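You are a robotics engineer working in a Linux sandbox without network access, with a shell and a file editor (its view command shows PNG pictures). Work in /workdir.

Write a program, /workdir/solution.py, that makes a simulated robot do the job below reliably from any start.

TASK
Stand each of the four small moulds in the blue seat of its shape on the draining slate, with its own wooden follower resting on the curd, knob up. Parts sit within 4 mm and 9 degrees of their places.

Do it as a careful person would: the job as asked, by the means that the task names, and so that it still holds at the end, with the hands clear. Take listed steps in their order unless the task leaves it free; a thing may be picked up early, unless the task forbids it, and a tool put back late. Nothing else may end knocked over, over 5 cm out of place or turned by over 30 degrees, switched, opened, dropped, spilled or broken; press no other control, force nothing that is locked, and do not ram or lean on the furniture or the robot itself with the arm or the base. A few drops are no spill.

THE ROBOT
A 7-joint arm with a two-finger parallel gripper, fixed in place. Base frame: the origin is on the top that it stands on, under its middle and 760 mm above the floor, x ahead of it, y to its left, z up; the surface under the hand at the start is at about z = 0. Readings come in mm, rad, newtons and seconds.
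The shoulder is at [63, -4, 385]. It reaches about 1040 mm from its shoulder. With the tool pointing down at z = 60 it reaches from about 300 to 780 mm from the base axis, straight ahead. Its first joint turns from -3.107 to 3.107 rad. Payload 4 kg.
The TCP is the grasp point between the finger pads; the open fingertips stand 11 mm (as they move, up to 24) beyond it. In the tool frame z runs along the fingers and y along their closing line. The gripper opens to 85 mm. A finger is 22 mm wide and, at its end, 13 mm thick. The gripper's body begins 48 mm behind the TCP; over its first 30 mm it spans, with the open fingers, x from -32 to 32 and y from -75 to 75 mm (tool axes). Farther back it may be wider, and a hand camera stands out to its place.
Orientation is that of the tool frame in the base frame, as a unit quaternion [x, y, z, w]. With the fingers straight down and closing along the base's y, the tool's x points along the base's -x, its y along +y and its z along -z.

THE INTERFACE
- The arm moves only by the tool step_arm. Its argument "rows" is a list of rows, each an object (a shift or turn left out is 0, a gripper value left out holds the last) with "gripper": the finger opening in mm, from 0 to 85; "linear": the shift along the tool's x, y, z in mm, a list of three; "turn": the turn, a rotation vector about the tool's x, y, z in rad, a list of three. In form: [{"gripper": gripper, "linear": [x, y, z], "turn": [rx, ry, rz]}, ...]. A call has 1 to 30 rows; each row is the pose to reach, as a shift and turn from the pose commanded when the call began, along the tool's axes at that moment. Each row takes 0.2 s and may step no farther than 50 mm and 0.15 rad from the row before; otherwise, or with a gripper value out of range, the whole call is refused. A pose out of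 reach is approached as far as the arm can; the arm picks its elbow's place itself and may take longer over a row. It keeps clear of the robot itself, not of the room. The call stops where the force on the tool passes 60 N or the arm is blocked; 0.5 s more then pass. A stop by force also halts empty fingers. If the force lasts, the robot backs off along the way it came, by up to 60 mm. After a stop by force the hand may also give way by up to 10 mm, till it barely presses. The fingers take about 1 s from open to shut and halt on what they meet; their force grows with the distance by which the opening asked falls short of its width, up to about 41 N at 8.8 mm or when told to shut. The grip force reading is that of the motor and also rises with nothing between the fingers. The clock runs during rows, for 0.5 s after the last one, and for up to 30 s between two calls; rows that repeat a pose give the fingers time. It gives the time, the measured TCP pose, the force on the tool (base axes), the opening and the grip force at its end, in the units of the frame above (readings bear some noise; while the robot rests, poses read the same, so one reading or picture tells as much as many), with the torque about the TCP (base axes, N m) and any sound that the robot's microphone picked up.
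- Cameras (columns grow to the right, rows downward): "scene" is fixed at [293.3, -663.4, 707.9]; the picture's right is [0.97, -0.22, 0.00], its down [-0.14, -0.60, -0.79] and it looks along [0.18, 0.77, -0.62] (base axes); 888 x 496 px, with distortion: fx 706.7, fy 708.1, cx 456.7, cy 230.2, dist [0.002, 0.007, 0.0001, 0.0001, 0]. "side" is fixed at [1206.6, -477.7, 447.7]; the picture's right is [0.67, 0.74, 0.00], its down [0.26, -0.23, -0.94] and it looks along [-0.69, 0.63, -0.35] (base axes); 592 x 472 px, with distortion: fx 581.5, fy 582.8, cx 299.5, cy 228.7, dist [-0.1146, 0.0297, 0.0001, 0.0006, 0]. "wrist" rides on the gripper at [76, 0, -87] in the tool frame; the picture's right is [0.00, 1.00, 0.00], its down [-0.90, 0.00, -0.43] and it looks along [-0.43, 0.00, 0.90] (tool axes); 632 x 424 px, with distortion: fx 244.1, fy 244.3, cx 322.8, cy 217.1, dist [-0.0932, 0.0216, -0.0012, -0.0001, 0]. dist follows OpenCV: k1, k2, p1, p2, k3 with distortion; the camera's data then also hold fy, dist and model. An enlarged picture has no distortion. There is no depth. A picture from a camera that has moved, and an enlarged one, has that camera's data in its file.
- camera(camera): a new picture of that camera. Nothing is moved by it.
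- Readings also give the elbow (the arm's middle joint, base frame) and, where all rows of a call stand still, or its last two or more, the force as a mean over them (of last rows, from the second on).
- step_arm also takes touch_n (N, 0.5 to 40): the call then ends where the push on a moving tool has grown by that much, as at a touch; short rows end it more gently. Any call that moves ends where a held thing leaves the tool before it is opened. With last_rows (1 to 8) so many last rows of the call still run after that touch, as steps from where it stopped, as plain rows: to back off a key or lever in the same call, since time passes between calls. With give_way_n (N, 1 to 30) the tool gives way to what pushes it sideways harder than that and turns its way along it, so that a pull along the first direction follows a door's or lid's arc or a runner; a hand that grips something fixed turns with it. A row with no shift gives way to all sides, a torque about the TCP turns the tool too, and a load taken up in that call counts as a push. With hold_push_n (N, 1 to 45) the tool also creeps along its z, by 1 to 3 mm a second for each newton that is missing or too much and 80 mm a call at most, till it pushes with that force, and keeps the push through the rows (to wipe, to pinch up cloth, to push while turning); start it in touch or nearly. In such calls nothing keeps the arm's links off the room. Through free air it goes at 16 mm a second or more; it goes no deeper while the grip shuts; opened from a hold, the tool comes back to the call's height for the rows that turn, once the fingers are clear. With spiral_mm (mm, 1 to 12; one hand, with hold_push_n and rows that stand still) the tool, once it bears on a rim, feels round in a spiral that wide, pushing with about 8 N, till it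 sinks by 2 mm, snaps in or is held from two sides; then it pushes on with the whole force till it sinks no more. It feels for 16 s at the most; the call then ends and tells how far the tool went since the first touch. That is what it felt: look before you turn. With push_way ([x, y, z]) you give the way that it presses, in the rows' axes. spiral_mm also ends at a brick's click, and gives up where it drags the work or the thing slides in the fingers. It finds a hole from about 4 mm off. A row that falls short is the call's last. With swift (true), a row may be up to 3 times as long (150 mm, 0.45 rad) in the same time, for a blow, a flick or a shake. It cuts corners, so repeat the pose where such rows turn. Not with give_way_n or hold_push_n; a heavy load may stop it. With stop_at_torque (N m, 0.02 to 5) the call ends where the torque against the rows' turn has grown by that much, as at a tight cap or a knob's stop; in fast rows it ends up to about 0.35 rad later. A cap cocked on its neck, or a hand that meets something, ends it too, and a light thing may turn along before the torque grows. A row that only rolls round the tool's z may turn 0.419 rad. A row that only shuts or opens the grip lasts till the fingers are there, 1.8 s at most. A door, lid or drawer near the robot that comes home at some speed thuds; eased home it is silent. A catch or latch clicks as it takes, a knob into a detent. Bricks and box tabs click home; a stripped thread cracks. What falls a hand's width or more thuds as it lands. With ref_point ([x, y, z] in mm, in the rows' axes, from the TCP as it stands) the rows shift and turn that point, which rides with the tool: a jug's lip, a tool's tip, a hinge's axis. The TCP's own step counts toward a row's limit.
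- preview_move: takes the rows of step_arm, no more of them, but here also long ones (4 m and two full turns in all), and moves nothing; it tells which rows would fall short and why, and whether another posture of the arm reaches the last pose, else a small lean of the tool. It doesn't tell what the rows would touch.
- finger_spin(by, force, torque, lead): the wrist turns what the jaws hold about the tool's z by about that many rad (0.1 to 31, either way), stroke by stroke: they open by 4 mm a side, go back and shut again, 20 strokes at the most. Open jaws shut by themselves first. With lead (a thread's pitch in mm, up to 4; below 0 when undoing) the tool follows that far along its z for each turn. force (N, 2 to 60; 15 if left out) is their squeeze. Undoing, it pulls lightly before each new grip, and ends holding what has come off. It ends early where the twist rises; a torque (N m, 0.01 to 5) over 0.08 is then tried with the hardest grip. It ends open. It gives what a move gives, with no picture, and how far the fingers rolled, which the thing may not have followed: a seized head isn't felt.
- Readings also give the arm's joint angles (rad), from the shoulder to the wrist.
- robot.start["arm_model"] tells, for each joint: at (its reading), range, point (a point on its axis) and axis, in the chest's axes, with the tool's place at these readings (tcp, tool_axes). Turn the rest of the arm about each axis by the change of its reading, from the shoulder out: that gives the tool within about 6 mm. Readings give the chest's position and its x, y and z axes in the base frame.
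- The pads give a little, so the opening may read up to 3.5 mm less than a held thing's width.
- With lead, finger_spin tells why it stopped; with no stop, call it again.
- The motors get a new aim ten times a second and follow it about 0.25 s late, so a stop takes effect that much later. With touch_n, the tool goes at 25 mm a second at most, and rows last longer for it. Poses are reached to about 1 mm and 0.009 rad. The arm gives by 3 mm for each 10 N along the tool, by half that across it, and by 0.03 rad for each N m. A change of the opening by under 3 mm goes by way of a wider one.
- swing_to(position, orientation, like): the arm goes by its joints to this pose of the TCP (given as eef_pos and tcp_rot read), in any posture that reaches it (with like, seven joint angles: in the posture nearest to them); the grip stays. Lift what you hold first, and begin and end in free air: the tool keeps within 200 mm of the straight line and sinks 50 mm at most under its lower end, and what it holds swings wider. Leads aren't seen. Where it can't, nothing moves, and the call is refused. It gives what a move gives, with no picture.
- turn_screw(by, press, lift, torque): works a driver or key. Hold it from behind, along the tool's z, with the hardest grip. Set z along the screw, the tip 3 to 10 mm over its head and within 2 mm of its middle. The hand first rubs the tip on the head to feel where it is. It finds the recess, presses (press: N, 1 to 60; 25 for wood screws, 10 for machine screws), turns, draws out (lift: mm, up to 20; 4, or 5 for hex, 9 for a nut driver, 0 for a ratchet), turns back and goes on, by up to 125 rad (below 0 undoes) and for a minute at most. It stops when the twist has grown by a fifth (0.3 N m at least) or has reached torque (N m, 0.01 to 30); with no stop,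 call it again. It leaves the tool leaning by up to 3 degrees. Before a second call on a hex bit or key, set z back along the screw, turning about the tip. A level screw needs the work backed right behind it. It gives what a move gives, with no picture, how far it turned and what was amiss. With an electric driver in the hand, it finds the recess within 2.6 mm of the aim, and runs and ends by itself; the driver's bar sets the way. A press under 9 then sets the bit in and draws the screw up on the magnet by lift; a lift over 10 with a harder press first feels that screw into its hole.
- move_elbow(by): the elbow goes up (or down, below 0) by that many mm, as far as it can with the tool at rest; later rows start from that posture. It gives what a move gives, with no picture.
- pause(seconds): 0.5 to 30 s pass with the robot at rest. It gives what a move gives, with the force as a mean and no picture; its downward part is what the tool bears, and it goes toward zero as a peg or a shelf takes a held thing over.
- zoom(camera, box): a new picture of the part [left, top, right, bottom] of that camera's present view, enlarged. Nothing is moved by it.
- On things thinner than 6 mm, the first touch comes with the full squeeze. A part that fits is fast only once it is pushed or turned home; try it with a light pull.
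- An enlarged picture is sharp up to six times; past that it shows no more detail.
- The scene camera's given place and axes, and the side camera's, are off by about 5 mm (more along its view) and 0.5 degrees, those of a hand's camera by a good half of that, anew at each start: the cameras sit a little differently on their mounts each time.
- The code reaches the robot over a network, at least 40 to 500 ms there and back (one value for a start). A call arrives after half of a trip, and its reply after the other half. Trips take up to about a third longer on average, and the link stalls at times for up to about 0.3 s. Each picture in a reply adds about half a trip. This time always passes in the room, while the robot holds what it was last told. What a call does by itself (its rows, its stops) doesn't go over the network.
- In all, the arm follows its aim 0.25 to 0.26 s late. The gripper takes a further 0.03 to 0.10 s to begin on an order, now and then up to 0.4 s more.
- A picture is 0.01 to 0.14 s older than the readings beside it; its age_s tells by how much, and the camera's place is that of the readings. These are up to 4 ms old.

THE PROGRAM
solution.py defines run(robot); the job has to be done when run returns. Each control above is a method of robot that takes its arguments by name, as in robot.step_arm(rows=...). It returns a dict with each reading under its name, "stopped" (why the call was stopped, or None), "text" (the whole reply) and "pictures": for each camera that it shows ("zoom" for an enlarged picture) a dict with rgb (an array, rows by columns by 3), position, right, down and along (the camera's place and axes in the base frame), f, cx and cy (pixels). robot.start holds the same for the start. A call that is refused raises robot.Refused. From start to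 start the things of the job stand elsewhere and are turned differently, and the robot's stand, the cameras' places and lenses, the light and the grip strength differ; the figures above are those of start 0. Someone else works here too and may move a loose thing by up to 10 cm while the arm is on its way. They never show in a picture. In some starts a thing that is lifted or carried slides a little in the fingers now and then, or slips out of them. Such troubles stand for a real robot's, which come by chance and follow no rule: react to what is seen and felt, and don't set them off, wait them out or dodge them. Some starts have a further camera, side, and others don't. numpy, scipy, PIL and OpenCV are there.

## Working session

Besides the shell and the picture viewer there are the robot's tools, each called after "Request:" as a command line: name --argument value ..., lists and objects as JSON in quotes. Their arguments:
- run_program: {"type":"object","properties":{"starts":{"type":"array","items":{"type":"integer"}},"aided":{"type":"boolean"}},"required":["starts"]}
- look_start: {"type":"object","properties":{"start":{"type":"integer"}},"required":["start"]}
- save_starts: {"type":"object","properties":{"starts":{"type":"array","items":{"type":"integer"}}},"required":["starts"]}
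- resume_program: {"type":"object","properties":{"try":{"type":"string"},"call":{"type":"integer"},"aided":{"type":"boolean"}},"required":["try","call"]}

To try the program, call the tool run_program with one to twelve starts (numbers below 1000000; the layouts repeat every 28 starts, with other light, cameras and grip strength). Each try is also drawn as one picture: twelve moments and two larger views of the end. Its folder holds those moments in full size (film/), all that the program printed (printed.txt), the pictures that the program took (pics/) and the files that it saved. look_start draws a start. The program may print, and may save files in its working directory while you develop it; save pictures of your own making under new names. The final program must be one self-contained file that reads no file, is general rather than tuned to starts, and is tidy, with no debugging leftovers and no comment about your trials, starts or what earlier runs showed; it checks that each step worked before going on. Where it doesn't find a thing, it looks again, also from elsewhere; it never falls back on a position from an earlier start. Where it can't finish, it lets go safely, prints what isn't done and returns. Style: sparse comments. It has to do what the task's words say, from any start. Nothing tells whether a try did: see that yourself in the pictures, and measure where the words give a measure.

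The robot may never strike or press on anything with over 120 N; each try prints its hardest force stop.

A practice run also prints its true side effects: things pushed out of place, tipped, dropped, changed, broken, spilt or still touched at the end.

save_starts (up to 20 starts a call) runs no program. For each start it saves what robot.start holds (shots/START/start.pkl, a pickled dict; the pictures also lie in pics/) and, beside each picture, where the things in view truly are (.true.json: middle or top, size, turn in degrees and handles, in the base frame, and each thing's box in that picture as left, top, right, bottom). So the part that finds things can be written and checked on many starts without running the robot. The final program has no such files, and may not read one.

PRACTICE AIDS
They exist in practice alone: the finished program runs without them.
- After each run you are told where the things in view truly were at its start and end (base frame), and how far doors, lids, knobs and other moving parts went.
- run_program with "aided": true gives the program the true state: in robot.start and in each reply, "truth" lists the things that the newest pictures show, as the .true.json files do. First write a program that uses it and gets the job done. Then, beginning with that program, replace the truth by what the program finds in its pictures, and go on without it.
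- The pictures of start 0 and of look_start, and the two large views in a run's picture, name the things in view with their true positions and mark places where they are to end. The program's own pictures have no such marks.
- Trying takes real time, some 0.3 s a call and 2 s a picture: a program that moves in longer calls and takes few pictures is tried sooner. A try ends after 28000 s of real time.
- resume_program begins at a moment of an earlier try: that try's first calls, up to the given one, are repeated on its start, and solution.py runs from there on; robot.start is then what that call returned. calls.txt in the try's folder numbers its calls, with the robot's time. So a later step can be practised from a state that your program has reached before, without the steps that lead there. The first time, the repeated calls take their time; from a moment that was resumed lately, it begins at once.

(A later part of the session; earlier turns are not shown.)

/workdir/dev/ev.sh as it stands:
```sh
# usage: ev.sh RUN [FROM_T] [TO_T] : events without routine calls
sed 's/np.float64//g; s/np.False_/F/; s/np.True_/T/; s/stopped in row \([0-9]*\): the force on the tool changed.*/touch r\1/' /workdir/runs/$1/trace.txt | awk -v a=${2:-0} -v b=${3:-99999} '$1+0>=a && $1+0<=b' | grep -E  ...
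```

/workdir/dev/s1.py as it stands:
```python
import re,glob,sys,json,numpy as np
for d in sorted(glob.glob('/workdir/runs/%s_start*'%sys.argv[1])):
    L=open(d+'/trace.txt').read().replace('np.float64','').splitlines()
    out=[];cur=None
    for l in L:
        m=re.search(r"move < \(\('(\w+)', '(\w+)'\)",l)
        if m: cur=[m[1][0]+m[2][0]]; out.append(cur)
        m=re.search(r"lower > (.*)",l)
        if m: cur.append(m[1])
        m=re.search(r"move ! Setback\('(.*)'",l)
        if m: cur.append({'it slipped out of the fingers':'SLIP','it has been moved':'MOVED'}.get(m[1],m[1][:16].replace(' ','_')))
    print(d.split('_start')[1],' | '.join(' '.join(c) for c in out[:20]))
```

Request:
run_program --starts '[0,2,5,12,24,25,27,1]' --aided true

```text
start 0: the program ran to its end; ended at 558 s after 284 calls; force stops 0; side effects: none; picture: runs/016_start0/film.png
truly, at the start (base frame, mm): heart mould middle [373.0, -14.0, 24.0], turned 96.0 degrees; heart follower middle [347.0, 113.0, 20.0], turned -21.0 degrees; round mould middle [478.0, 12.0, 24.0], turned 180.0 degrees; round follower middle [891.0, 106.0, 20.0], turned 100.0 degrees; triangle mould middle [642.0, 18.0, 24.0], turned 68.0 degrees; triangle follower middle [499.0, -69.0, 20.0], turned 25.0 degrees; square mould middle [769.0, 28.0, 24.0], turned -124.0 degrees; square follower middle [534.0, 91.0, 20.0], turned 40.0 degrees; kitchen scale tare button middle [655.0, -194.0, 19.0], slid to -0.0 (shut 0.0, open 2.0); draining slate middle [745.0, -92.0, 12.0], turned 180.0 degrees; wooden board middle [496.0, -292.0, 15.0], turned -164.0 degrees
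truly, at the end (base frame, mm): heart mould middle [864.0, -90.0, 38.0], turned 180.0 degrees; heart follower middle [864.0, -90.0, 67.0], turned -180.0 degrees; round mould middle [785.0, -92.0, 38.0], turned -180.0 degrees; round follower middle [785.0, -91.0, 67.0], turned 89.0 degrees; triangle mould middle [702.0, -91.0, 38.0], turned 60.0 degrees; triangle follower middle [703.0, -91.0, 67.0], turned 60.0 degrees; square mould middle [627.0, -92.0, 38.0], turned -90.0 degrees; square follower middle [627.0, -92.0, 67.0], turned 0.0 degrees; kitchen scale tare button middle [655.0, -194.0, 19.0], slid to -0.0 (shut 0.0, open 2.0); draining slate middle [745.0, -92.0, 12.0], turned 180.0 degrees; kitchen scale middle [710.0, -280.0, 9.0], turned 180.0 degrees; measuring jug middle [920.0, -250.0, 73.0], turned 20.0 degrees; wooden board middle [496.0, -292.0, 15.0], turned -164.0 degrees
truly, parts that move: kitchen scale tare button slides from 0 (shut) to 2 (open) mm: -0 at the start, -0 to -0 on the way, -0 at the end
square mould: it slipped out of the fingers
heart mould: it slipped out of the fingers
heart follower: the arm did not get there (fell short)
All moulds and followers are in place.

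start 2: the program ran to its end; ended at 537 s after 230 calls; force stops 0; side effects: none; picture: runs/016_start2/film.png
truly, at the start (base frame, mm): heart mould middle [281.0, 538.0, 24.0], turned -167.0 degrees; heart follower middle [479.0, 532.0, 20.0], turned -2.0 degrees; round mould middle [354.0, 437.0, 24.0], turned -99.0 degrees; round follower middle [645.0, 367.0, 20.0], turned 52.0 degrees; triangle mould middle [670.0, 218.0, 24.0], turned -109.0 degrees; triangle follower middle [709.0, 304.0, 20.0], turned 13.0 degrees; square mould middle [562.0, 308.0, 24.0], turned 104.0 degrees; square follower middle [502.0, 388.0, 20.0], turned 135.0 degrees; measuring jug middle [544.0, -50.0, 73.0], turned -25.0 degrees; draining slate middle [532.0, 186.0, 12.0], turned 135.0 degrees; kitchen scale middle [375.0, 78.0, 9.0], turned 135.0 degrees; kitchen scale tare button middle [397.0, 177.0, 19.0], slid to -0.0 (shut 0.0, open 2.0); ladle middle [746.0, -202.0, 44.0], turned 137.0 degrees; ricotta basket middle [435.0, -180.0, 36.0], turned 135.0 degrees; dial thermometer middle [280.0, -204.0, 6.0], turned -125.0 degrees
truly, at the end (base frame, mm): heart mould middle [617.0, 104.0, 38.0], turned 135.0 degrees; heart follower middle [617.0, 104.0, 67.0], turned 133.0 degrees; round mould middle [559.0, 158.0, 38.0], turned -153.0 degrees; round follower middle [559.0, 157.0, 67.0], turned -171.0 degrees; triangle mould middle [502.0, 212.0, 38.0], turned 135.0 degrees; triangle follower middle [504.0, 219.0, 67.0], turned 16.0 degrees; square mould middle [448.0, 271.0, 38.0], turned 135.0 degrees; square follower middle [449.0, 271.0, 67.0], turned 135.0 degrees; measuring jug middle [544.0, -50.0, 73.0], turned -25.0 degrees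; draining slate middle [532.0, 186.0, 12.0], turned 135.0 degrees; kitchen scale tare button middle [397.0, 177.0, 19.0], slid to -0.0 (shut 0.0, open 2.0); kitchen scale middle [375.0, 78.0, 9.0], turned 135.0 degrees; ladle middle [746.0, -202.0, 44.0], turned 137.0 degrees; ricotta basket middle [435.0, -180.0, 36.0], turned 135.0 degrees; dial thermometer middle [280.0, -204.0, 6.0], turned -125.0 degrees; wooden board middle [215.0, 220.0, 15.0], turned 151.0 degrees
truly, parts that move: kitchen scale tare button slides from 0 (shut) to 2 (open) mm: -0 at the start, -0 to -0 on the way, -0 at the end
triangle mould: it has been moved
heart mould: it slipped out of the fingers
triangle follower: it slipped out of the fingers
round follower: it slipped out of the fingers
heart follower: it has been moved
All moulds and followers are in place.

start 5: the program ran to its end; ended at 660 s after 313 calls; force stops 0; side effects: none; picture: runs/016_start5/film.png
truly, at the start (base frame, mm): heart mould middle [551.0, 359.0, 24.0], turned -83.0 degrees; heart follower middle [400.0, 360.0, 20.0], turned 64.0 degrees; round mould middle [327.0, 445.0, 24.0], turned -21.0 degrees; round follower middle [637.0, 307.0, 20.0], turned -50.0 degrees; triangle mould middle [600.0, 244.0, 24.0], turned 128.0 degrees; triangle follower middle [460.0, 404.0, 20.0], turned 145.0 degrees; square mould middle [721.0, 198.0, 24.0], turned -172.0 degrees; square follower middle [510.0, 506.0, 20.0], turned -41.0 degrees; paper cup of salt middle [16.0, 436.0, 40.0], turned -125.0 degrees; wooden board middle [215.0, 220.0, 15.0], turned 151.0 degrees; dough scraper middle [5.0, 262.0, 9.0], turned 132.0 degrees; dough scraper middle [-36.0, 281.0, 6.0], turned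 -46.0 degrees; steel dish middle [-65.0, 593.0, 16.0], turned 135.0 degrees
truly, at the end (base frame, mm): heart mould middle [618.0, 105.0, 38.0], turned 135.0 degrees; heart follower middle [618.0, 105.0, 67.0], turned 136.0 degrees; round mould middle [560.0, 158.0, 38.0], turned -100.0 degrees; round follower middle [561.0, 158.0, 67.0], turned -62.0 degrees; triangle mould middle [509.0, 214.0, 38.0], turned -105.0 degrees; triangle follower middle [503.0, 212.0, 67.0], turned 135.0 degrees; square mould middle [449.0, 270.0, 38.0], turned 135.0 degrees; square follower middle [450.0, 271.0, 67.0], turned -46.0 degrees; measuring jug middle [544.0, -50.0, 73.0], turned -25.0 degrees; draining slate middle [532.0, 186.0, 12.0], turned 135.0 degrees; kitchen scale tare button middle [397.0, 177.0, 19.0], slid to -0.0 (shut 0.0, open 2.0); kitchen scale middle [375.0, 78.0, 9.0], turned 135.0 degrees; ladle middle [746.0, -202.0, 44.0], turned 137.0 degrees; ricotta basket middle [435.0, -180.0, 36.0], turned 135.0 degrees; dial thermometer middle [280.0, -204.0, 6.0], turned -125.0 degrees; wooden board middle [215.0, 220.0, 15.0], turned 151.0 degrees
truly, parts that move: kitchen scale tare button slides from 0 (shut) to 2 (open) mm: -0 at the start, -0 to -0 on the way, -0 at the end
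triangle mould: it slipped out of the fingers
heart mould: it slipped out of the fingers
round mould: it slipped out of the fingers
triangle follower: it slipped out of the fingers
square follower: it slipped out of the fingers
All moulds and followers are in place.

start 12: the program ran to its end; ended at 584 s after 275 calls; force stops 0; side effects: none; picture: runs/016_start12/film.png
truly, at the start (base frame, mm): heart mould middle [488.0, 64.0, 24.0], turned 118.0 degrees; heart follower middle [358.0, 128.0, 20.0], turned 14.0 degrees; round mould middle [693.0, 105.0, 24.0], turned -24.0 degrees; round follower middle [777.0, 29.0, 20.0], turned 106.0 degrees; triangle mould middle [910.0, -37.0, 24.0], turned 62.0 degrees; triangle follower middle [466.0, -72.0, 20.0], turned 68.0 degrees; square mould middle [605.0, 36.0, 24.0], turned 81.0 degrees; square follower middle [299.0, 34.0, 20.0], turned -86.0 degrees; draining slate middle [695.0, -92.0, 12.0], turned 180.0 degrees; kitchen scale tare button middle [605.0, -194.0, 19.0], slid to -0.0 (shut 0.0, open 2.0)
truly, at the end (base frame, mm): heart mould middle [813.0, -89.0, 38.0], turned -179.0 degrees; heart follower middle [813.0, -90.0, 67.0], turned -179.0 degrees; round mould middle [735.0, -92.0, 38.0], turned -36.0 degrees; round follower middle [736.0, -92.0, 67.0], turned 107.0 degrees; triangle mould middle [655.0, -97.0, 38.0], turned 179.0 degrees; triangle follower middle [652.0, -91.0, 67.0], turned 59.0 degrees; square mould middle [576.0, -93.0, 38.0], turned 90.0 degrees; square follower middle [577.0, -93.0, 67.0], turned -90.0 degrees; draining slate middle [695.0, -92.0, 12.0], turned 180.0 degrees; kitchen scale tare button middle [605.0, -194.0, 19.0], slid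 to -0.0 (shut 0.0, open 2.0); kitchen scale middle [660.0, -280.0, 9.0], turned 180.0 degrees; measuring jug middle [870.0, -250.0, 73.0], turned 20.0 degrees; wooden board middle [446.0, -292.0, 15.0], turned -164.0 degrees
truly, parts that move: kitchen scale tare button slides from 0 (shut) to 2 (open) mm: -0 at the start, -0 to -0 on the way, -0 at the end
square mould: it slipped out of the fingers
round mould: it slipped out of the fingers
triangle mould: it slipped out of the fingers
square follower: it slipped out of the fingers
All moulds and followers are in place.

start 24: the program ran to its end; ended at 503 s after 237 calls; force stops 0; side effects: none; picture: runs/016_start24/film.png
truly, at the start (base frame, mm): heart mould middle [450.0, 604.0, 24.0], turned 47.0 degrees; heart follower middle [522.0, 484.0, 20.0], turned -7.0 degrees; round mould middle [385.0, 453.0, 24.0], turned 38.0 degrees; round follower middle [644.0, 306.0, 20.0], turned 121.0 degrees; triangle mould middle [518.0, 359.0, 24.0], turned -148.0 degrees; triangle follower middle [599.0, 426.0, 20.0], turned -103.0 degrees; square mould middle [721.0, 262.0, 24.0], turned 44.0 degrees; square follower middle [395.0, 357.0, 20.0], turned 118.0 degrees; measuring jug middle [544.0, -50.0, 73.0], turned -25.0 degrees; ricotta basket middle [435.0, -180.0, 36.0], turned 135.0 degrees; ladle middle [746.0, -202.0, 44.0], turned 137.0 degrees; dial thermometer middle [280.0, -204.0, 6.0], turned -125.0 degrees; kitchen scale middle [375.0, 78.0, 9.0], turned 135.0 degrees; ricotta basket middle [346.0, -276.0, 36.0], turned 152.0 degrees; colander middle [552.0, -368.0, 63.0], turned 155.0 degrees; draining slate middle [532.0, 186.0, 12.0], turned 135.0 degrees
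truly, at the end (base frame, mm): heart mould middle [618.0, 104.0, 38.0], turned 135.0 degrees; heart follower middle [619.0, 104.0, 67.0], turned 135.0 degrees; round mould middle [560.0, 158.0, 38.0], turned -9.0 degrees; round follower middle [560.0, 158.0, 67.0], turned 26.0 degrees; triangle mould middle [508.0, 212.0, 38.0], turned -105.0 degrees; triangle follower middle [509.0, 212.0, 67.0], turned -104.0 degrees; square mould middle [449.0, 270.0, 38.0], turned 45.0 degrees; square follower middle [450.0, 270.0, 67.0], turned 135.0 degrees; measuring jug middle [544.0, -50.0, 73.0], turned -25.0 degrees; draining slate middle [532.0, 186.0, 12.0], turned 135.0 degrees; kitchen scale tare button middle [397.0, 177.0, 19.0], slid to -0.0 (shut 0.0, open 2.0); kitchen scale middle [375.0, 78.0, 9.0], turned 135.0 degrees; ladle middle [746.0, -202.0, 44.0], turned 137.0 degrees; ricotta basket middle [435.0, -180.0, 36.0], turned 135.0 degrees; dial thermometer middle [280.0, -204.0, 6.0], turned -125.0 degrees; wooden board middle [215.0, 220.0, 15.0], turned 151.0 degrees
truly, parts that move: kitchen scale tare button slides from 0 (shut) to 2 (open) mm: -0 at the start, -0 to -0 on the way, -0 at the end
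triangle mould: it is not where it was
triangle mould: it slipped out of the fingers
round follower: it slipped out of the fingers
triangle follower: it slipped out of the fingers
All moulds and followers are in place.

start 25: the program ran to its end; ended at 2913 s after 964 calls; force stops 0; side effects: none; picture: runs/016_start25/film.png
truly, at the start (base frame, mm): heart mould middle [664.0, 195.0, 24.0], turned 119.0 degrees; heart follower middle [546.0, 436.0, 20.0], turned -40.0 degrees; round mould middle [442.0, 454.0, 24.0], turned -34.0 degrees; round follower middle [780.0, 163.0, 20.0], turned -5.0 degrees; triangle mould middle [596.0, 267.0, 24.0], turned 44.0 degrees; triangle follower middle [702.0, 312.0, 20.0], turned 177.0 degrees; square mould middle [357.0, 582.0, 24.0], turned 109.0 degrees; square follower middle [387.0, 377.0, 20.0], turned 23.0 degrees; draining slate middle [532.0, 186.0, 12.0], turned 135.0 degrees; measuring jug middle [544.0, -50.0, 73.0], turned -25.0 degrees; kitchen scale tare button middle [397.0, 177.0, 19.0], slid to -0.0 (shut 0.0, open 2.0); kitchen scale middle [375.0, 78.0, 9.0], turned 135.0 degrees; wooden board middle [215.0, 220.0, 15.0], turned 151.0 degrees; ricotta basket middle [435.0, -180.0, 36.0], turned 135.0 degrees; ladle middle [746.0, -202.0, 44.0], turned 137.0 degrees; dial thermometer middle [280.0, -204.0, 6.0], turned -125.0 degrees
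truly, at the end (base frame, mm): heart mould middle [619.0, 104.0, 38.0], turned 135.0 degrees; heart follower middle [577.0, 283.0, 12.0], turned 33.0 degrees; round mould middle [560.0, 159.0, 38.0], turned -98.0 degrees; round follower middle [389.0, 460.0, 20.0], turned 11.0 degrees; triangle mould middle [503.0, 218.0, 38.0], turned 16.0 degrees; triangle follower middle [502.0, 211.0, 67.0], turned 136.0 degrees; square mould middle [448.0, 270.0, 38.0], turned 135.0 degrees; square follower middle [448.0, 270.0, 67.0], turned 45.0 degrees; draining slate middle [532.0, 186.0, 12.0], turned 135.0 degrees; kitchen scale tare button middle [397.0, 177.0, 19.0], slid to -0.0 (shut 0.0, open 2.0); kitchen scale middle [375.0, 78.0, 9.0], turned 135.0 degrees; wooden board middle [215.0, 220.0, 15.0], turned 151.0 degrees; measuring jug middle [544.0, -50.0, 73.0], turned -25.0 degrees
truly, parts that move: kitchen scale tare button slides from 0 (shut) to 2 (open) mm: -0 at the start, -0 to -0 on the way, -0 at the end
heart mould: it slipped out of the fingers
round mould: it slipped out of the fingers
square mould: it slipped out of the fingers
square mould: it is not where it was
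round follower: it slipped out of the fingers
heart follower: it slipped out of the fingers
heart follower: it slipped out of the fingers
Not done: heart follower, round follower

start 27: the program ran to its end; ended at 1373 s after 531 calls; force stops 0; side effects: none; picture: runs/016_start27/film.png
truly, at the start (base frame, mm): heart mould middle [714.0, 170.0, 24.0], turned 165.0 degrees; heart follower middle [292.0, 509.0, 20.0], turned 87.0 degrees; round mould middle [384.0, 418.0, 24.0], turned 80.0 degrees; round follower middle [514.0, 394.0, 20.0], turned 139.0 degrees; triangle mould middle [603.0, 256.0, 24.0], turned 116.0 degrees; triangle follower middle [595.0, 413.0, 20.0], turned -139.0 degrees; square mould middle [488.0, 493.0, 24.0], turned 90.0 degrees; square follower middle [541.0, 307.0, 20.0], turned -54.0 degrees; measuring jug middle [544.0, -50.0, 73.0], turned -25.0 degrees; ricotta basket middle [435.0, -180.0, 36.0], turned 135.0 degrees; ladle middle [746.0, -202.0, 44.0], turned 137.0 degrees; colander middle [552.0, -368.0, 63.0], turned 155.0 degrees; dial thermometer middle [280.0, -204.0, 6.0], turned -125.0 degrees; ricotta basket middle [346.0, -276.0, 36.0], turned 152.0 degrees; kitchen scale middle [375.0, 78.0, 9.0], turned 135.0 degrees; draining slate middle [532.0, 186.0, 12.0], turned 135.0 degrees
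truly, at the end (base frame, mm): heart mould middle [619.0, 105.0, 38.0], turned 135.0 degrees; heart follower middle [618.0, 105.0, 67.0], turned 135.0 degrees; round mould middle [560.0, 159.0, 38.0], turned 29.0 degrees; round follower middle [561.0, 158.0, 67.0], turned 124.0 degrees; triangle mould middle [501.0, 212.0, 38.0], turned 135.0 degrees; triangle follower middle [501.0, 212.0, 67.0], turned 134.0 degrees; square mould middle [449.0, 270.0, 38.0], turned -45.0 degrees; square follower middle [448.0, 270.0, 67.0], turned -45.0 degrees; measuring jug middle [544.0, -50.0, 73.0], turned -25.0 degrees; draining slate middle [532.0, 186.0, 12.0], turned 135.0 degrees; kitchen scale tare button middle [397.0, 177.0, 19.0], slid to -0.0 (shut 0.0, open 2.0); kitchen scale middle [375.0, 78.0, 9.0], turned 135.0 degrees; ladle middle [746.0, -202.0, 44.0], turned 137.0 degrees; ricotta basket middle [435.0, -180.0, 36.0], turned 135.0 degrees; dial thermometer middle [280.0, -204.0, 6.0], turned -125.0 degrees; wooden board middle [215.0, 220.0, 15.0], turned 151.0 degrees
truly, parts that move: kitchen scale tare button slides from 0 (shut) to 2 (open) mm: -0 at the start, -0 to -0 on the way, -0 at the end
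triangle follower: it slipped out of the fingers
heart follower: it slipped out of the fingers
heart follower: it slipped out of the fingers
heart follower: it slipped out of the fingers
All moulds and followers are in place.

start 1: the program ran to its end; ended at 756 s after 342 calls; force stops 0; side effects: none; picture: runs/016_start1/film.png
truly, at the start (base frame, mm): heart mould middle [485.0, 388.0, 24.0], turned 164.0 degrees; heart follower middle [461.0, 565.0, 20.0], turned 167.0 degrees; round mould middle [396.0, 445.0, 24.0], turned 130.0 degrees; round follower middle [594.0, 346.0, 20.0], turned -155.0 degrees; triangle mould middle [546.0, 469.0, 24.0], turned -50.0 degrees; triangle follower middle [340.0, 546.0, 20.0], turned -56.0 degrees; square mould middle [759.0, 197.0, 24.0], turned -140.0 degrees; square follower middle [361.0, 383.0, 20.0], turned -46.0 degrees; paper cup of salt middle [16.0, 436.0, 40.0], turned -125.0 degrees; wooden board middle [215.0, 220.0, 15.0], turned 151.0 degrees; dough scraper middle [5.0, 262.0, 9.0], turned 132.0 degrees; dough scraper middle [-36.0, 281.0, 6.0], turned -46.0 degrees; kitchen scale tare button middle [397.0, 177.0, 19.0], slid to -0.0 (shut 0.0, open 2.0); steel dish middle [-65.0, 593.0, 16.0], turned 135.0 degrees
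truly, at the end (base frame, mm): heart mould middle [618.0, 105.0, 38.0], turned 136.0 degrees; heart follower middle [618.0, 106.0, 67.0], turned 136.0 degrees; round mould middle [561.0, 159.0, 38.0], turned 8.0 degrees; round follower middle [561.0, 160.0, 67.0], turned -83.0 degrees; triangle mould middle [509.0, 214.0, 38.0], turned -104.0 degrees; triangle follower middle [502.0, 211.0, 67.0], turned 136.0 degrees; square mould middle [448.0, 270.0, 38.0], turned 45.0 degrees; square follower middle [449.0, 269.0, 67.0], turned -45.0 degrees; measuring jug middle [544.0, -50.0, 73.0], turned -25.0 degrees; draining slate middle [532.0, 186.0, 12.0], turned 135.0 degrees; kitchen scale tare button middle [397.0, 177.0, 19.0], slid to -0.0 (shut 0.0, open 2.0); kitchen scale middle [375.0, 78.0, 9.0], turned 135.0 degrees; ladle middle [746.0, -202.0, 44.0], turned 137.0 degrees; ricotta basket middle [435.0, -180.0, 36.0], turned 135.0 degrees; dial thermometer middle [280.0, -204.0, 6.0], turned -125.0 degrees; wooden board middle [215.0, 220.0, 15.0], turned 151.0 degrees
truly, parts that move: kitchen scale tare button slides from 0 (shut) to 2 (open) mm: -0 at the start, -0 to -0 on the way, -0 at the end
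heart mould: it slipped out of the fingers
triangle mould: it slipped out of the fingers
round mould: it slipped out of the fingers
square mould: it slipped out of the fingers
round follower: it slipped out of the fingers
triangle follower: it slipped out of the fingers
All moulds and followers are in place.
```

```bash
cd /workdir && ls && wc -l src/*.py && python3 dev/s1.py 016 && sh dev/ev.sh 016_start25 | head -150
```

```text
dev
pics
runs
shots
solution.py
src
start0
  207 src/1_geometry.py
  385 src/2_vision.py
  157 src/3_arm.py
  311 src/4_plan.py
  443 src/5_job.py
 1503 total
0 tm 0.3 | sm SLIP | sm 0.2 | rm 0.7 | hm SLIP | hm -1.0 | hm 0.0 | hm -0.0 | sf 1.6 | tf -1.4 | rf 0.1 | hf 0.3 the_arm_did_not_ | hf 0.3
1 hm SLIP | hm -1.5 | tm SLIP | tm 1.0 | rm SLIP | rm -0.5 | sm SLIP | sm 0.3 | hm 0.0 | sf -0.0 | rf SLIP | hf -1.5 | tf SLIP | tf -2.6 | tf -1.1 | rf -0.7
12 sm SLIP | sm 0.1 | rm SLIP | rm 0.4 | hm 0.6 | tm SLIP | tm -0.8 | tm 0.2 | rf -0.5 | tf -0.4 | sf SLIP | sf 0.4 | hf -0.1
2 sm -0.1 | tm MOVED | rm -0.5 | tm 0.8 | hm SLIP | hm -0.4 | sf -1.6 | tf SLIP | tf -0.2 | rf SLIP | rf -0.7 | hf MOVED | hf -0.9
24 tm it_is_not_where_ | sm 0.3 | tm SLIP | rm 0.0 | hm -0.6 | tm 0.5 | sf -1.3 | rf SLIP | tf SLIP | rf -0.4 | tf -0.8 | hf 1.0
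25 tm 0.2 | hm SLIP | hm -0.9 | rm SLIP | rm 0.4 | sm SLIP | sm it_is_not_where_ | sm -0.6 | sm 0.0 | sf -0.0 | tf -1.5 | rf SLIP | rf -3.4 | rf 0.7 | hf SLIP | hf -1.2 | hf -0.1 | hf -0.6 | hf -1.3 | hf -0.7
27 tm -0.1 | hm 0.3 | sm 0.1 | rm -0.0 | sf 2.3 | rf 0.2 | tf SLIP | tf -0.0 | hf SLIP | hf -1.8 | hf -1.0 | hf -1.1 | hf -1.1 | hf -1.3 | hf -1.0 | hf 0.9 | hf -1.1 | hf -0.5 | hf -1.3 | hf -1.2
5 tm SLIP | tm 0.4 | tm -0.0 | tm -1.2 | hm SLIP | hm -0.0 | sm 0.6 | rm SLIP | rm -1.4 | rm 0.7 | rf 0.1 | tf SLIP | tf 0.1 | sf SLIP | sf 0.3 | hf -0.9
   9.3    #2 swing_to 0  [515.5, 150.3, 400.2] F [-0.5, 0.1, -0.3] w 84.9 0.0 j [0.1, 0.2, -0.2, 1.7, 0.1, 0.9, -0.1]  
  76.3 move < (('triangle', 'mould'), 'cost 0.0', [597.35, 0.46, 39.91, 0.31, -0.0, 0.0], [494.68, 0.46, 53.51, -0.2, 0.0, 0.0], 49.6, 'tilt 0>0')
  96.5 measure_hold > ([0.1, 0.8, 0.1], [-0.0, -0.0, 0.5], '0.59', 'err [1.6, -0.7, 0.7] yaw -0.8 tilt 0.2/0 age 0')
  96.5 measure_home > (True, [0.7, -1.0, -0.0], '-0.02', '0.70')
 101.6 lower > 0.2
 105.7 inspect > triangle-mould 1 True [[0.81, 0.73]] | true z 38.0 tilt 0
 105.7 move < (('heart', 'mould'), 'cost 0.1', [622.47, 0.31, 38.49, 0.2, -0.0, -0.0], [557.37, 0.17, 52.07, 0.61, 0.0, 0.0], 56.8, 'tilt 0>0')
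 122.4 DROP ('heart', 'mould') slate [623.0, 115.0, 44.0] 0
 125.1 forget > (('heart', 'mould'), True)
 126.6 move ! Setback('it slipped out of the fingers')
 139.7 inspect > heart-mould 3 False [[0.57, 0.87], [0.61, 0.87], [0.72, 0.87]] | true z 44.0 tilt 12
 139.7 locate > (('heart', 'mould'), [619.0, 131.0, 16.0], '0.80', 'err [-0.1, -0.2, 0.3] yaw -0.5 tilt 11.3/12 age 0', 'cpu 66')
 139.7 move < (('heart', 'mould'), 'cost 0.5', [568.62, 0.17, 56.85, -0.0, 0.01, 0.2], [567.06, 0.17, 52.8, -0.05, -0.0, 0.0], 53.3, 'tilt 11>0')
 184.0 measure_hold > ([-0.3, -0.2, 0.5], [0.4, -0.8, 0.0], '0.57', 'err [0.5, -0.9, 0.4] yaw -0.5 tilt 1.0/1 age 0')
 184.0 measure_home > (True, [0.4, 0.9, -0.0], '0.10', '0.20')
 189.0 lower > -0.9
 192.9 inspect > heart-mould 1 True [[0.82, 0.73]] | true z 38.0 tilt 0
 192.9 move < (('round', 'mould'), 'cost 0.1', [593.82, 0.87, 38.71, 0.11, -0.0, 0.0], [525.67, 0.31, 52.28, -0.47, -0.0, 0.0], 55.8, 'tilt 0>0')
 209.9    #80 step_arm 20  [452.6, 432.8, 95.0] F [0.7, -0.2, -0.1] w 44.2 0.2 j [0.8, 1.0, -0.1, 1.3, 0.1, 0.8, 0.0] stopped in row 7: the held thing left the tool; the commanded pose is  
 209.9 forget > (('round', 'mould'), True)
 211.4 move ! Setback('it slipped out of the fingers')
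 223.9 locate > (('round', 'mould'), [454.0, 448.0, 16.0], '0.79', 'err [0.5, -0.7, 0.6] yaw -0.3 tilt 1.0/0 age 0', 'cpu 81')
 223.9 move < (('round', 'mould'), 'cost 0.1', [594.63, 0.87, 38.69, 0.11, 0.0, 0.0], [525.67, 0.31, 52.28, -0.47, -0.0, 0.0], 55.8, 'tilt 0>0')
 251.1 measure_hold > ([0.3, 1.0, 0.1], [0.3, -0.0, 0.2], '0.67', 'err [1.1, -1.2, 0.9] yaw -0.6 tilt 0.1/0 age 0')
 251.1 measure_home > (True, [-0.5, -0.8, 0.0], '-0.04', '0.27')
 255.9 lower > 0.4
 260.0 inspect > round-mould 1 True [[0.79, 0.71]] | true z 38.0 tilt 0
 260.0 move < (('square', 'mould'), 'cost 0.9', [654.57, 1.1, 39.7, -0.77, -0.0, -0.0], [473.77, 0.61, 53.28, -1.4, -0.0, 0.0], 50.8, 'tilt 0>0')
 279.0 DROP ('square', 'mould') part [408.0, 489.0, 73.0] 60
 281.8 forget > (('square', 'mould'), True)
 283.2 move ! Setback('it slipped out of the fingers')
 297.6 locate > (('square', 'mould'), [367.0, 500.0, 16.0], '0.83', 'err [-0.0, -0.1, -0.2] yaw 1.9 tilt 89.7/90 age 0', 'cpu 102')
 297.6 move < (('square', 'mould'), 'cost 4.7', [586.69, 1.03, 35.59, 1.61, -0.38, 0.02], [614.92, 0.92, 43.65, 0.13, 0.77, 0.0], 50.8, 'tilt 90>24')
 321.5 forget > (('square', 'mould'), True)
 321.5 move ! Setback('it is not where it was')
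 337.0 locate > (('square', 'mould'), [462.0, 516.0, 16.0], '0.81', 'err [-0.3, -0.5, -0.8] yaw 1.0 tilt 90.1/90 age 0', 'cpu 118')
 337.0 move < (('square', 'mould'), 'cost 4.9', [650.01, 0.92, 32.79, -1.34, 0.77, -0.02], [575.37, 0.99, 45.92, 1.1, -0.38, 0.0], 50.8, 'tilt 90>24')
 377.1 lower > -0.6
 381.2 forget > (('square', 'mould'), F)
 386.2 move < (('square', 'mould'), 'cost 0.7', [573.05, 0.99, 39.69, -0.45, -0.0, -0.0], [473.77, 0.61, 53.28, -1.4, -0.0, 0.0], 50.8, 'tilt 0>0')
 407.1 measure_hold > ([-0.1, 0.0, 5.7], [0.1, 0.9, 0.4], '0.69', 'err [0.6, -1.1, 1.2] yaw -0.7 tilt 1.3/1 age 0')
 407.1 measure_home > (True, [-0.9, -0.3, -0.0], '-0.18', '0.17')
 412.1 lower > 0.0
 416.7 inspect > square-mould 1 True [[0.85, 0.78]] | true z 38.0 tilt 0
 416.7 move < (('square', 'follower'), 'cost 1.1', [499.19, 0.86, 44.66, -0.19, 0.0, -0.0], [472.14, 0.61, 92.25, 0.43, 0.0, -0.0], 18.0, 'tilt 0>0')
 435.6 measure_hold > ([0.4, 1.8, -0.8], [0.2, -1.4, -1.0], '0.50', 'err [1.4, -0.4, 2.0] yaw 0.0 tilt 1.3/0 age 0')
 435.6 measure_home > (True, [1.2, 0.9, 0.0], '0.20', '0.62')
 440.4 lower > -0.0
 445.0 inspect > square-follower 1 True [[0.76, 0.6]] | true z 67.0 tilt 0
 445.0 move < (('triangle', 'follower'), 'cost 1.4', [713.99, 0.46, 46.43, 0.27, 0.21, -0.0], [489.15, 0.45, 93.87, -0.45, 0.22, 0.0], 18.0, 'tilt 0>1')
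 462.9 measure_hold > ([-0.3, 0.6, 1.0], [0.1, 0.1, 0.4], '0.53', 'err [2.7, 6.6, -0.0] yaw -1.3 tilt 0.6/0 age 0')
 462.9 measure_home > (True, [1.2, 0.3, 0.0], '-0.02', '0.56')
 468.3 lower > -1.5
 473.6 inspect > triangle-follower 1 True [[0.76, 0.67]] | true z 67.0 tilt 0
 473.6 move < (('round', 'follower'), 'cost 1.9', [735.51, 0.22, 46.43, -0.04, 0.21, 0.0], [520.32, 0.3, 93.67, 0.11, 0.21, -0.0], 18.0, 'tilt 0>0')
 490.9 DROP ('round', 'follower') slate [572.0, 184.0, 79.0] 0
 493.7 forget > (('round', 'follower'), True)
 495.1 move ! Setback('it slipped out of the fingers')
 507.3 locate > (('round', 'follower'), [584.0, 211.0, 16.0], '0.68', 'err [-0.1, -0.1, -0.7] yaw 0.6 tilt 143.8/143 age 0', 'cpu 149')
 507.3 locate > (('round', 'follower'), [584.0, 211.0, 51.0], '0.37', 'err [-0.6, -8.2, 29.1] yaw 5.6 tilt 6.9/143 age 0', 'cpu 161')
 507.3 move < (('round', 'follower'), 'cost 22.1', [566.32, 0.38, 42.34, 0.64, 0.0, 0.23], [566.7, 0.81, 36.19, 1.8, 0.38, -0.0], 47.5, 'tilt 144>124')
 552.8 lower > -3.4
 557.0 forget > (('round', 'follower'), T)
 572.0 locate > (('round', 'follower'), [451.0, 410.0, 16.0], '0.69', 'err [-0.2, -0.2, -0.4] yaw -7.7 tilt 118.6/119 age 0', 'cpu 172')
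 572.0 move < (('round', 'follower'), 'cost 9.2', [559.71, 0.87, 30.53, 1.75, -0.58, 0.0], [558.51, 0.94, 46.39, 0.63, 0.96, 0.0], 18.0, 'tilt 119>31')
 604.2 lower > 0.7
 608.3 forget > (('round', 'follower'), F)
 612.6 move < (('heart', 'follower'), 'cost 2.3', [655.04, 0.73, 44.66, 1.44, 0.0, 0.0], [564.78, 0.18, 92.27, -1.23, 0.0, 0.01], 18.0, 'tilt 0>0')
 638.8 DROP ('heart', 'follower') slate [647.0, 132.0, 86.0] 0
 641.5 forget > (('heart', 'follower'), True)
 642.9 move ! Setback('it slipped out of the fingers')
 657.1 locate > (('heart', 'follower'), [708.0, 186.0, 16.0], '0.56', 'err [0.2, 0.2, 0.3] yaw -0.5 tilt 114.6/115 age 0', 'cpu 229')
 657.1 move < (('heart', 'follower'), 'cost 18.6', [678.37, 0.29, 27.57, 0.21, 0.19, 0.02], [598.34, 0.6, 28.35, -0.08, 0.19, 0.0], 48.5, 'tilt 115>115')
 706.9 lower > -1.2
 711.0 forget > (('heart', 'follower'), T)
 723.8 locate > (('heart', 'follower'), [556.0, 328.0, 16.0], '0.55', 'err [0.5, -0.3, 0.6] yaw -0.4 tilt 115.4/115 age 0', 'cpu 278')
 723.8 move < (('heart', 'follower'), 'cost 18.0', [598.24, 0.6, 27.27, -0.09, 0.19, 0.01], [600.12, 0.6, 27.74, -0.08, 0.0, 0.0], 48.5, 'tilt 115>104')
 771.9 lower > -0.1
 776.0 forget > (('heart', 'follower'), T)
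 788.6 locate > (('heart', 'follower'), [551.0, 327.0, 16.0], '0.61', 'err [0.1, 0.4, 0.3] yaw -0.1 tilt 114.6/115 age 0', 'cpu 331')
 788.6 move < (('heart', 'follower'), 'cost 18.6', [596.56, 0.6, 25.21, -0.08, 0.0, -0.0], [601.25, 0.6, 25.93, -0.08, 0.0, -0.0], 48.5, 'tilt 115>115')
 835.9 lower > -0.6
 840.0 forget > (('heart', 'follower'), T)
 852.7 locate > (('heart', 'follower'), [553.0, 330.0, 16.0], '0.57', 'err [0.6, 0.1, 0.2] yaw 1.0 tilt 115.2/115 age 0', 'cpu 378')
 852.7 move < (('heart', 'follower'), 'cost 18.0', [598.14, 0.6, 27.48, -0.08, 0.19, -0.01], [600.09, 0.6, 28.38, -0.08, 0.0, -0.0], 48.5, 'tilt 115>104')
 900.1 lower > -1.3
 904.2 forget > (('heart', 'follower'), T)
 917.0 locate > (('heart', 'follower'), [550.0, 326.0, 16.0], '0.56', 'err [0.1, 0.0, 0.5] yaw -1.3 tilt 115.2/115 age 0', 'cpu 431')
 917.0 move < (('heart', 'follower'), 'cost 18.0', [594.22, 0.6, 27.3, -0.09, 0.19, 0.01], [600.1, 0.6, 27.84, -0.08, 0.0, 0.0], 48.5, 'tilt 115>104')
 964.6 lower > -0.7
 968.7 forget > (('heart', 'follower'), T)
 981.4 locate > (('heart', 'follower'), [551.0, 329.0, 16.0], '0.59', 'err [0.2, -0.5, 0.4] yaw -0.9 tilt 114.9/115 age 0', 'cpu 488')
 981.4 move < (('heart', 'follower'), 'cost 18.5', [598.11, 0.6, 25.51, -0.08, 0.0, 0.01], [601.27, 0.6, 26.07, -0.08, 0.0, -0.0], 48.5, 'tilt 115>115')
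1029.1 lower > -0.8
1033.5 forget > (('heart', 'follower'), T)
1046.3 locate > (('heart', 'follower'), [554.0, 328.0, 16.0], '0.54', 'err [0.5, 0.2, 0.0] yaw 0.5 tilt 115.3/115 age 0', 'cpu 545')
1046.3 move < (('heart', 'follower'), 'cost 18.0', [598.21, 0.6, 27.14, -0.08, 0.19, -0.01], [600.11, 0.6, 28.19, -0.08, 0.0, 0.0], 48.5, 'tilt 115>104')
1093.8 lower > -1.5
1098.0 forget > (('heart', 'follower'), T)
1110.9 locate > (('heart', 'follower'), [546.0, 327.0, 16.0], '0.58', 'err [0.3, -0.3, 0.2] yaw -1.0 tilt 115.1/115 age 0', 'cpu 603')
1110.9 move < (('heart', 'follower'), 'cost 18.0', [590.73, 0.6, 27.32, -0.1, 0.19, 0.01], [600.08, 0.6, 28.28, -0.08, 0.0, 0.0], 48.5, 'tilt 115>104')
1158.8 lower > -1.3
1162.8 forget > (('heart', 'follower'), T)
1175.5 locate > (('heart', 'follower'), [548.0, 327.0, 16.0], '0.59', 'err [0.3, -0.3, 0.1] yaw 0.8 tilt 115.1/115 age 0', 'cpu 664')
1175.5 move < (('heart', 'follower'), 'cost 18.0', [591.01, 0.6, 27.42, -0.08, 0.19, -0.01], [600.08, 0.6, 28.5, -0.08, 0.0, 0.0], 48.5, 'tilt 115>104')
1223.0 lower > -1.6
1227.1 forget > (('heart', 'follower'), T)
1239.9 locate > (('heart', 'follower'), [548.0, 324.0, 16.0], '0.58', 'err [0.3, -0.2, 0.1] yaw -3.2 tilt 115.4/115 age 0', 'cpu 716')
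1239.9 move < (('heart', 'follower'), 'cost 18.0', [590.94, 0.6, 28.29, -0.09, 0.19, 0.03], [600.13, 0.6, 29.22, -0.08, 0.0, 0.0], 48.5, 'tilt 115>104')
1287.8 lower > -1.3
1291.8 forget > (('heart', 'follower'), T)
1304.9 locate > (('heart', 'follower'), [548.0, 327.0, 16.0], '0.58', 'err [0.4, -0.1, 0.1] yaw -1.1 tilt 115.3/115 age 0', 'cpu 777')
1304.9 move < (('heart', 'follower'), 'cost 18.0', [591.21, 0.6, 27.31, -0.08, 0.19, 0.01], [600.1, 0.6, 28.33, -0.08, 0.0, 0.0], 48.5, 'tilt 115>104')
1352.5 lower > -1.3
1356.7 forget > (('heart', 'follower'), T)
1369.6 locate > (('heart', 'follower'), [551.0, 326.0, 16.0], '0.55', 'err [-0.2, 0.0, 0.3] yaw 0.3 tilt 115.0/115 age 0', 'cpu 824')
1369.6 move < (('heart', 'follower'), 'cost 18.5', [597.51, 0.6, 25.44, -0.08, 0.0, -0.01], [601.28, 0.6, 26.11, -0.08, 0.0, -0.0], 48.5, 'tilt 115>115')
1416.3 lower > -1.2
1420.2 forget > (('heart', 'follower'), T)
1432.9 locate > (('heart', 'follower'), [554.0, 328.0, 16.0], '0.60', 'err [-0.1, -0.5, 0.4] yaw -0.9 tilt 115.1/115 age 0', 'cpu 881')
1432.9 move < (('heart', 'follower'), 'cost 18.0', [598.1, 0.6, 27.29, -0.08, 0.19, 0.01], [600.08, 0.6, 27.99, -0.08, 0.0, 0.0], 48.5, 'tilt 115>104')
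1480.7 lower > -1.4
1485.0 forget > (('heart', 'follower'), T)
1497.7 locate > (('heart', 'follower'), [546.0, 325.0, 16.0], '0.56', 'err [-0.3, 0.5, -0.1] yaw 0.7 tilt 115.1/115 age 0', 'cpu 929')
1497.7 move < (('heart', 'follower'), 'cost 18.0', [588.99, 0.6, 27.32, -0.1, 0.19, -0.01], [600.08, 0.6, 28.59, -0.08, 0.0, 0.0], 48.5, 'tilt 115>104')
1545.2 lower > -2.0
1549.2 forget > (('heart', 'follower'), T)
1562.0 locate > (('heart', 'follower'), [550.0, 328.0, 16.0], '0.61', 'err [0.1, -0.4, 0.7] yaw -0.7 tilt 115.0/115 age 0', 'cpu 983')
1562.0 move < (('heart', 'follower'), 'cost 18.6', [597.21, 0.6, 25.53, -0.08, 0.0, 0.01], [599.44, 0.6, 31.02, -0.08, 0.19, 0.0], 48.5, 'tilt 115>126')
1610.0 lower > -5.8
1614.3 forget > (('heart', 'follower'), T)
1626.7 locate > (('heart', 'follower'), [554.0, 332.0, 16.0], '0.57', 'err [0.3, 0.1, 0.2] yaw -0.2 tilt 114.9/115 age 0', 'cpu 1029')
1626.7 move < (('heart', 'follower'), 'cost 18.6', [602.17, 0.6, 25.2, -0.09, 0.0, -0.0], [601.27, 0.6, 25.97, -0.08, 0.0, -0.0], 48.5, 'tilt 115>115')
1673.5 lower > -0.6
1677.5 forget > (('heart', 'follower'), T)
1690.4 locate > (('heart', 'follower'), [555.0, 328.0, 16.0], '0.55', 'err [0.2, 0.2, 0.4] yaw -1.5 tilt 115.6/115 age 0', 'cpu 1084')
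1690.4 move < (('heart', 'follower'), 'cost 18.0', [598.71, 0.6, 27.83, -0.09, 0.19, 0.02], [600.15, 0.6, 28.46, -0.08, 0.0, 0.0], 48.5, 'tilt 116>105')
1737.9 lower > -0.8
1742.0 forget > (('heart', 'follower'), T)
1755.2 locate > (('heart', 'follower'), [549.0, 327.0, 16.0], '0.57', 'err [-0.1, 0.5, 0.5] yaw -0.9 tilt 115.2/115 age 0', 'cpu 1141')
1755.2 move < (('heart', 'follower'), 'cost 18.0', [591.55, 0.6, 27.2, -0.08, 0.19, 0.01], [600.09, 0.6, 27.77, -0.08, 0.0, 0.0], 48.5, 'tilt 115>104')
1803.0 lower > -0.8
1807.1 forget > (('heart', 'follower'), T)
1819.8 locate > (('heart', 'follower'), [548.0, 326.0, 16.0], '0.60', 'err [0.3, 0.1, 0.7] yaw -0.9 tilt 114.9/115 age 0', 'cpu 1196')
1819.8 move < (('heart', 'follower'), 'cost 18.6', [594.11, 0.6, 25.53, -0.08, 0.0, 0.01], [601.27, 0.6, 25.84, -0.08, 0.0, 0.0], 48.5, 'tilt 115>115')
1867.0 lower > -0.3
1871.1 forget > (('heart', 'follower'), T)
1883.9 locate > (('heart', 'follower'), [553.0, 327.0, 16.0], '0.56', 'err [-0.2, -0.0, -0.1] yaw -1.5 tilt 115.6/115 age 0', 'cpu 1252')
1883.9 move < (('heart', 'follower'), 'cost 18.0', [597.66, 0.6, 27.63, -0.08, 0.19, 0.02], [600.15, 0.6, 28.75, -0.08, 0.0, 0.0], 48.5, 'tilt 116>105')
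1931.2 lower > -1.6
```

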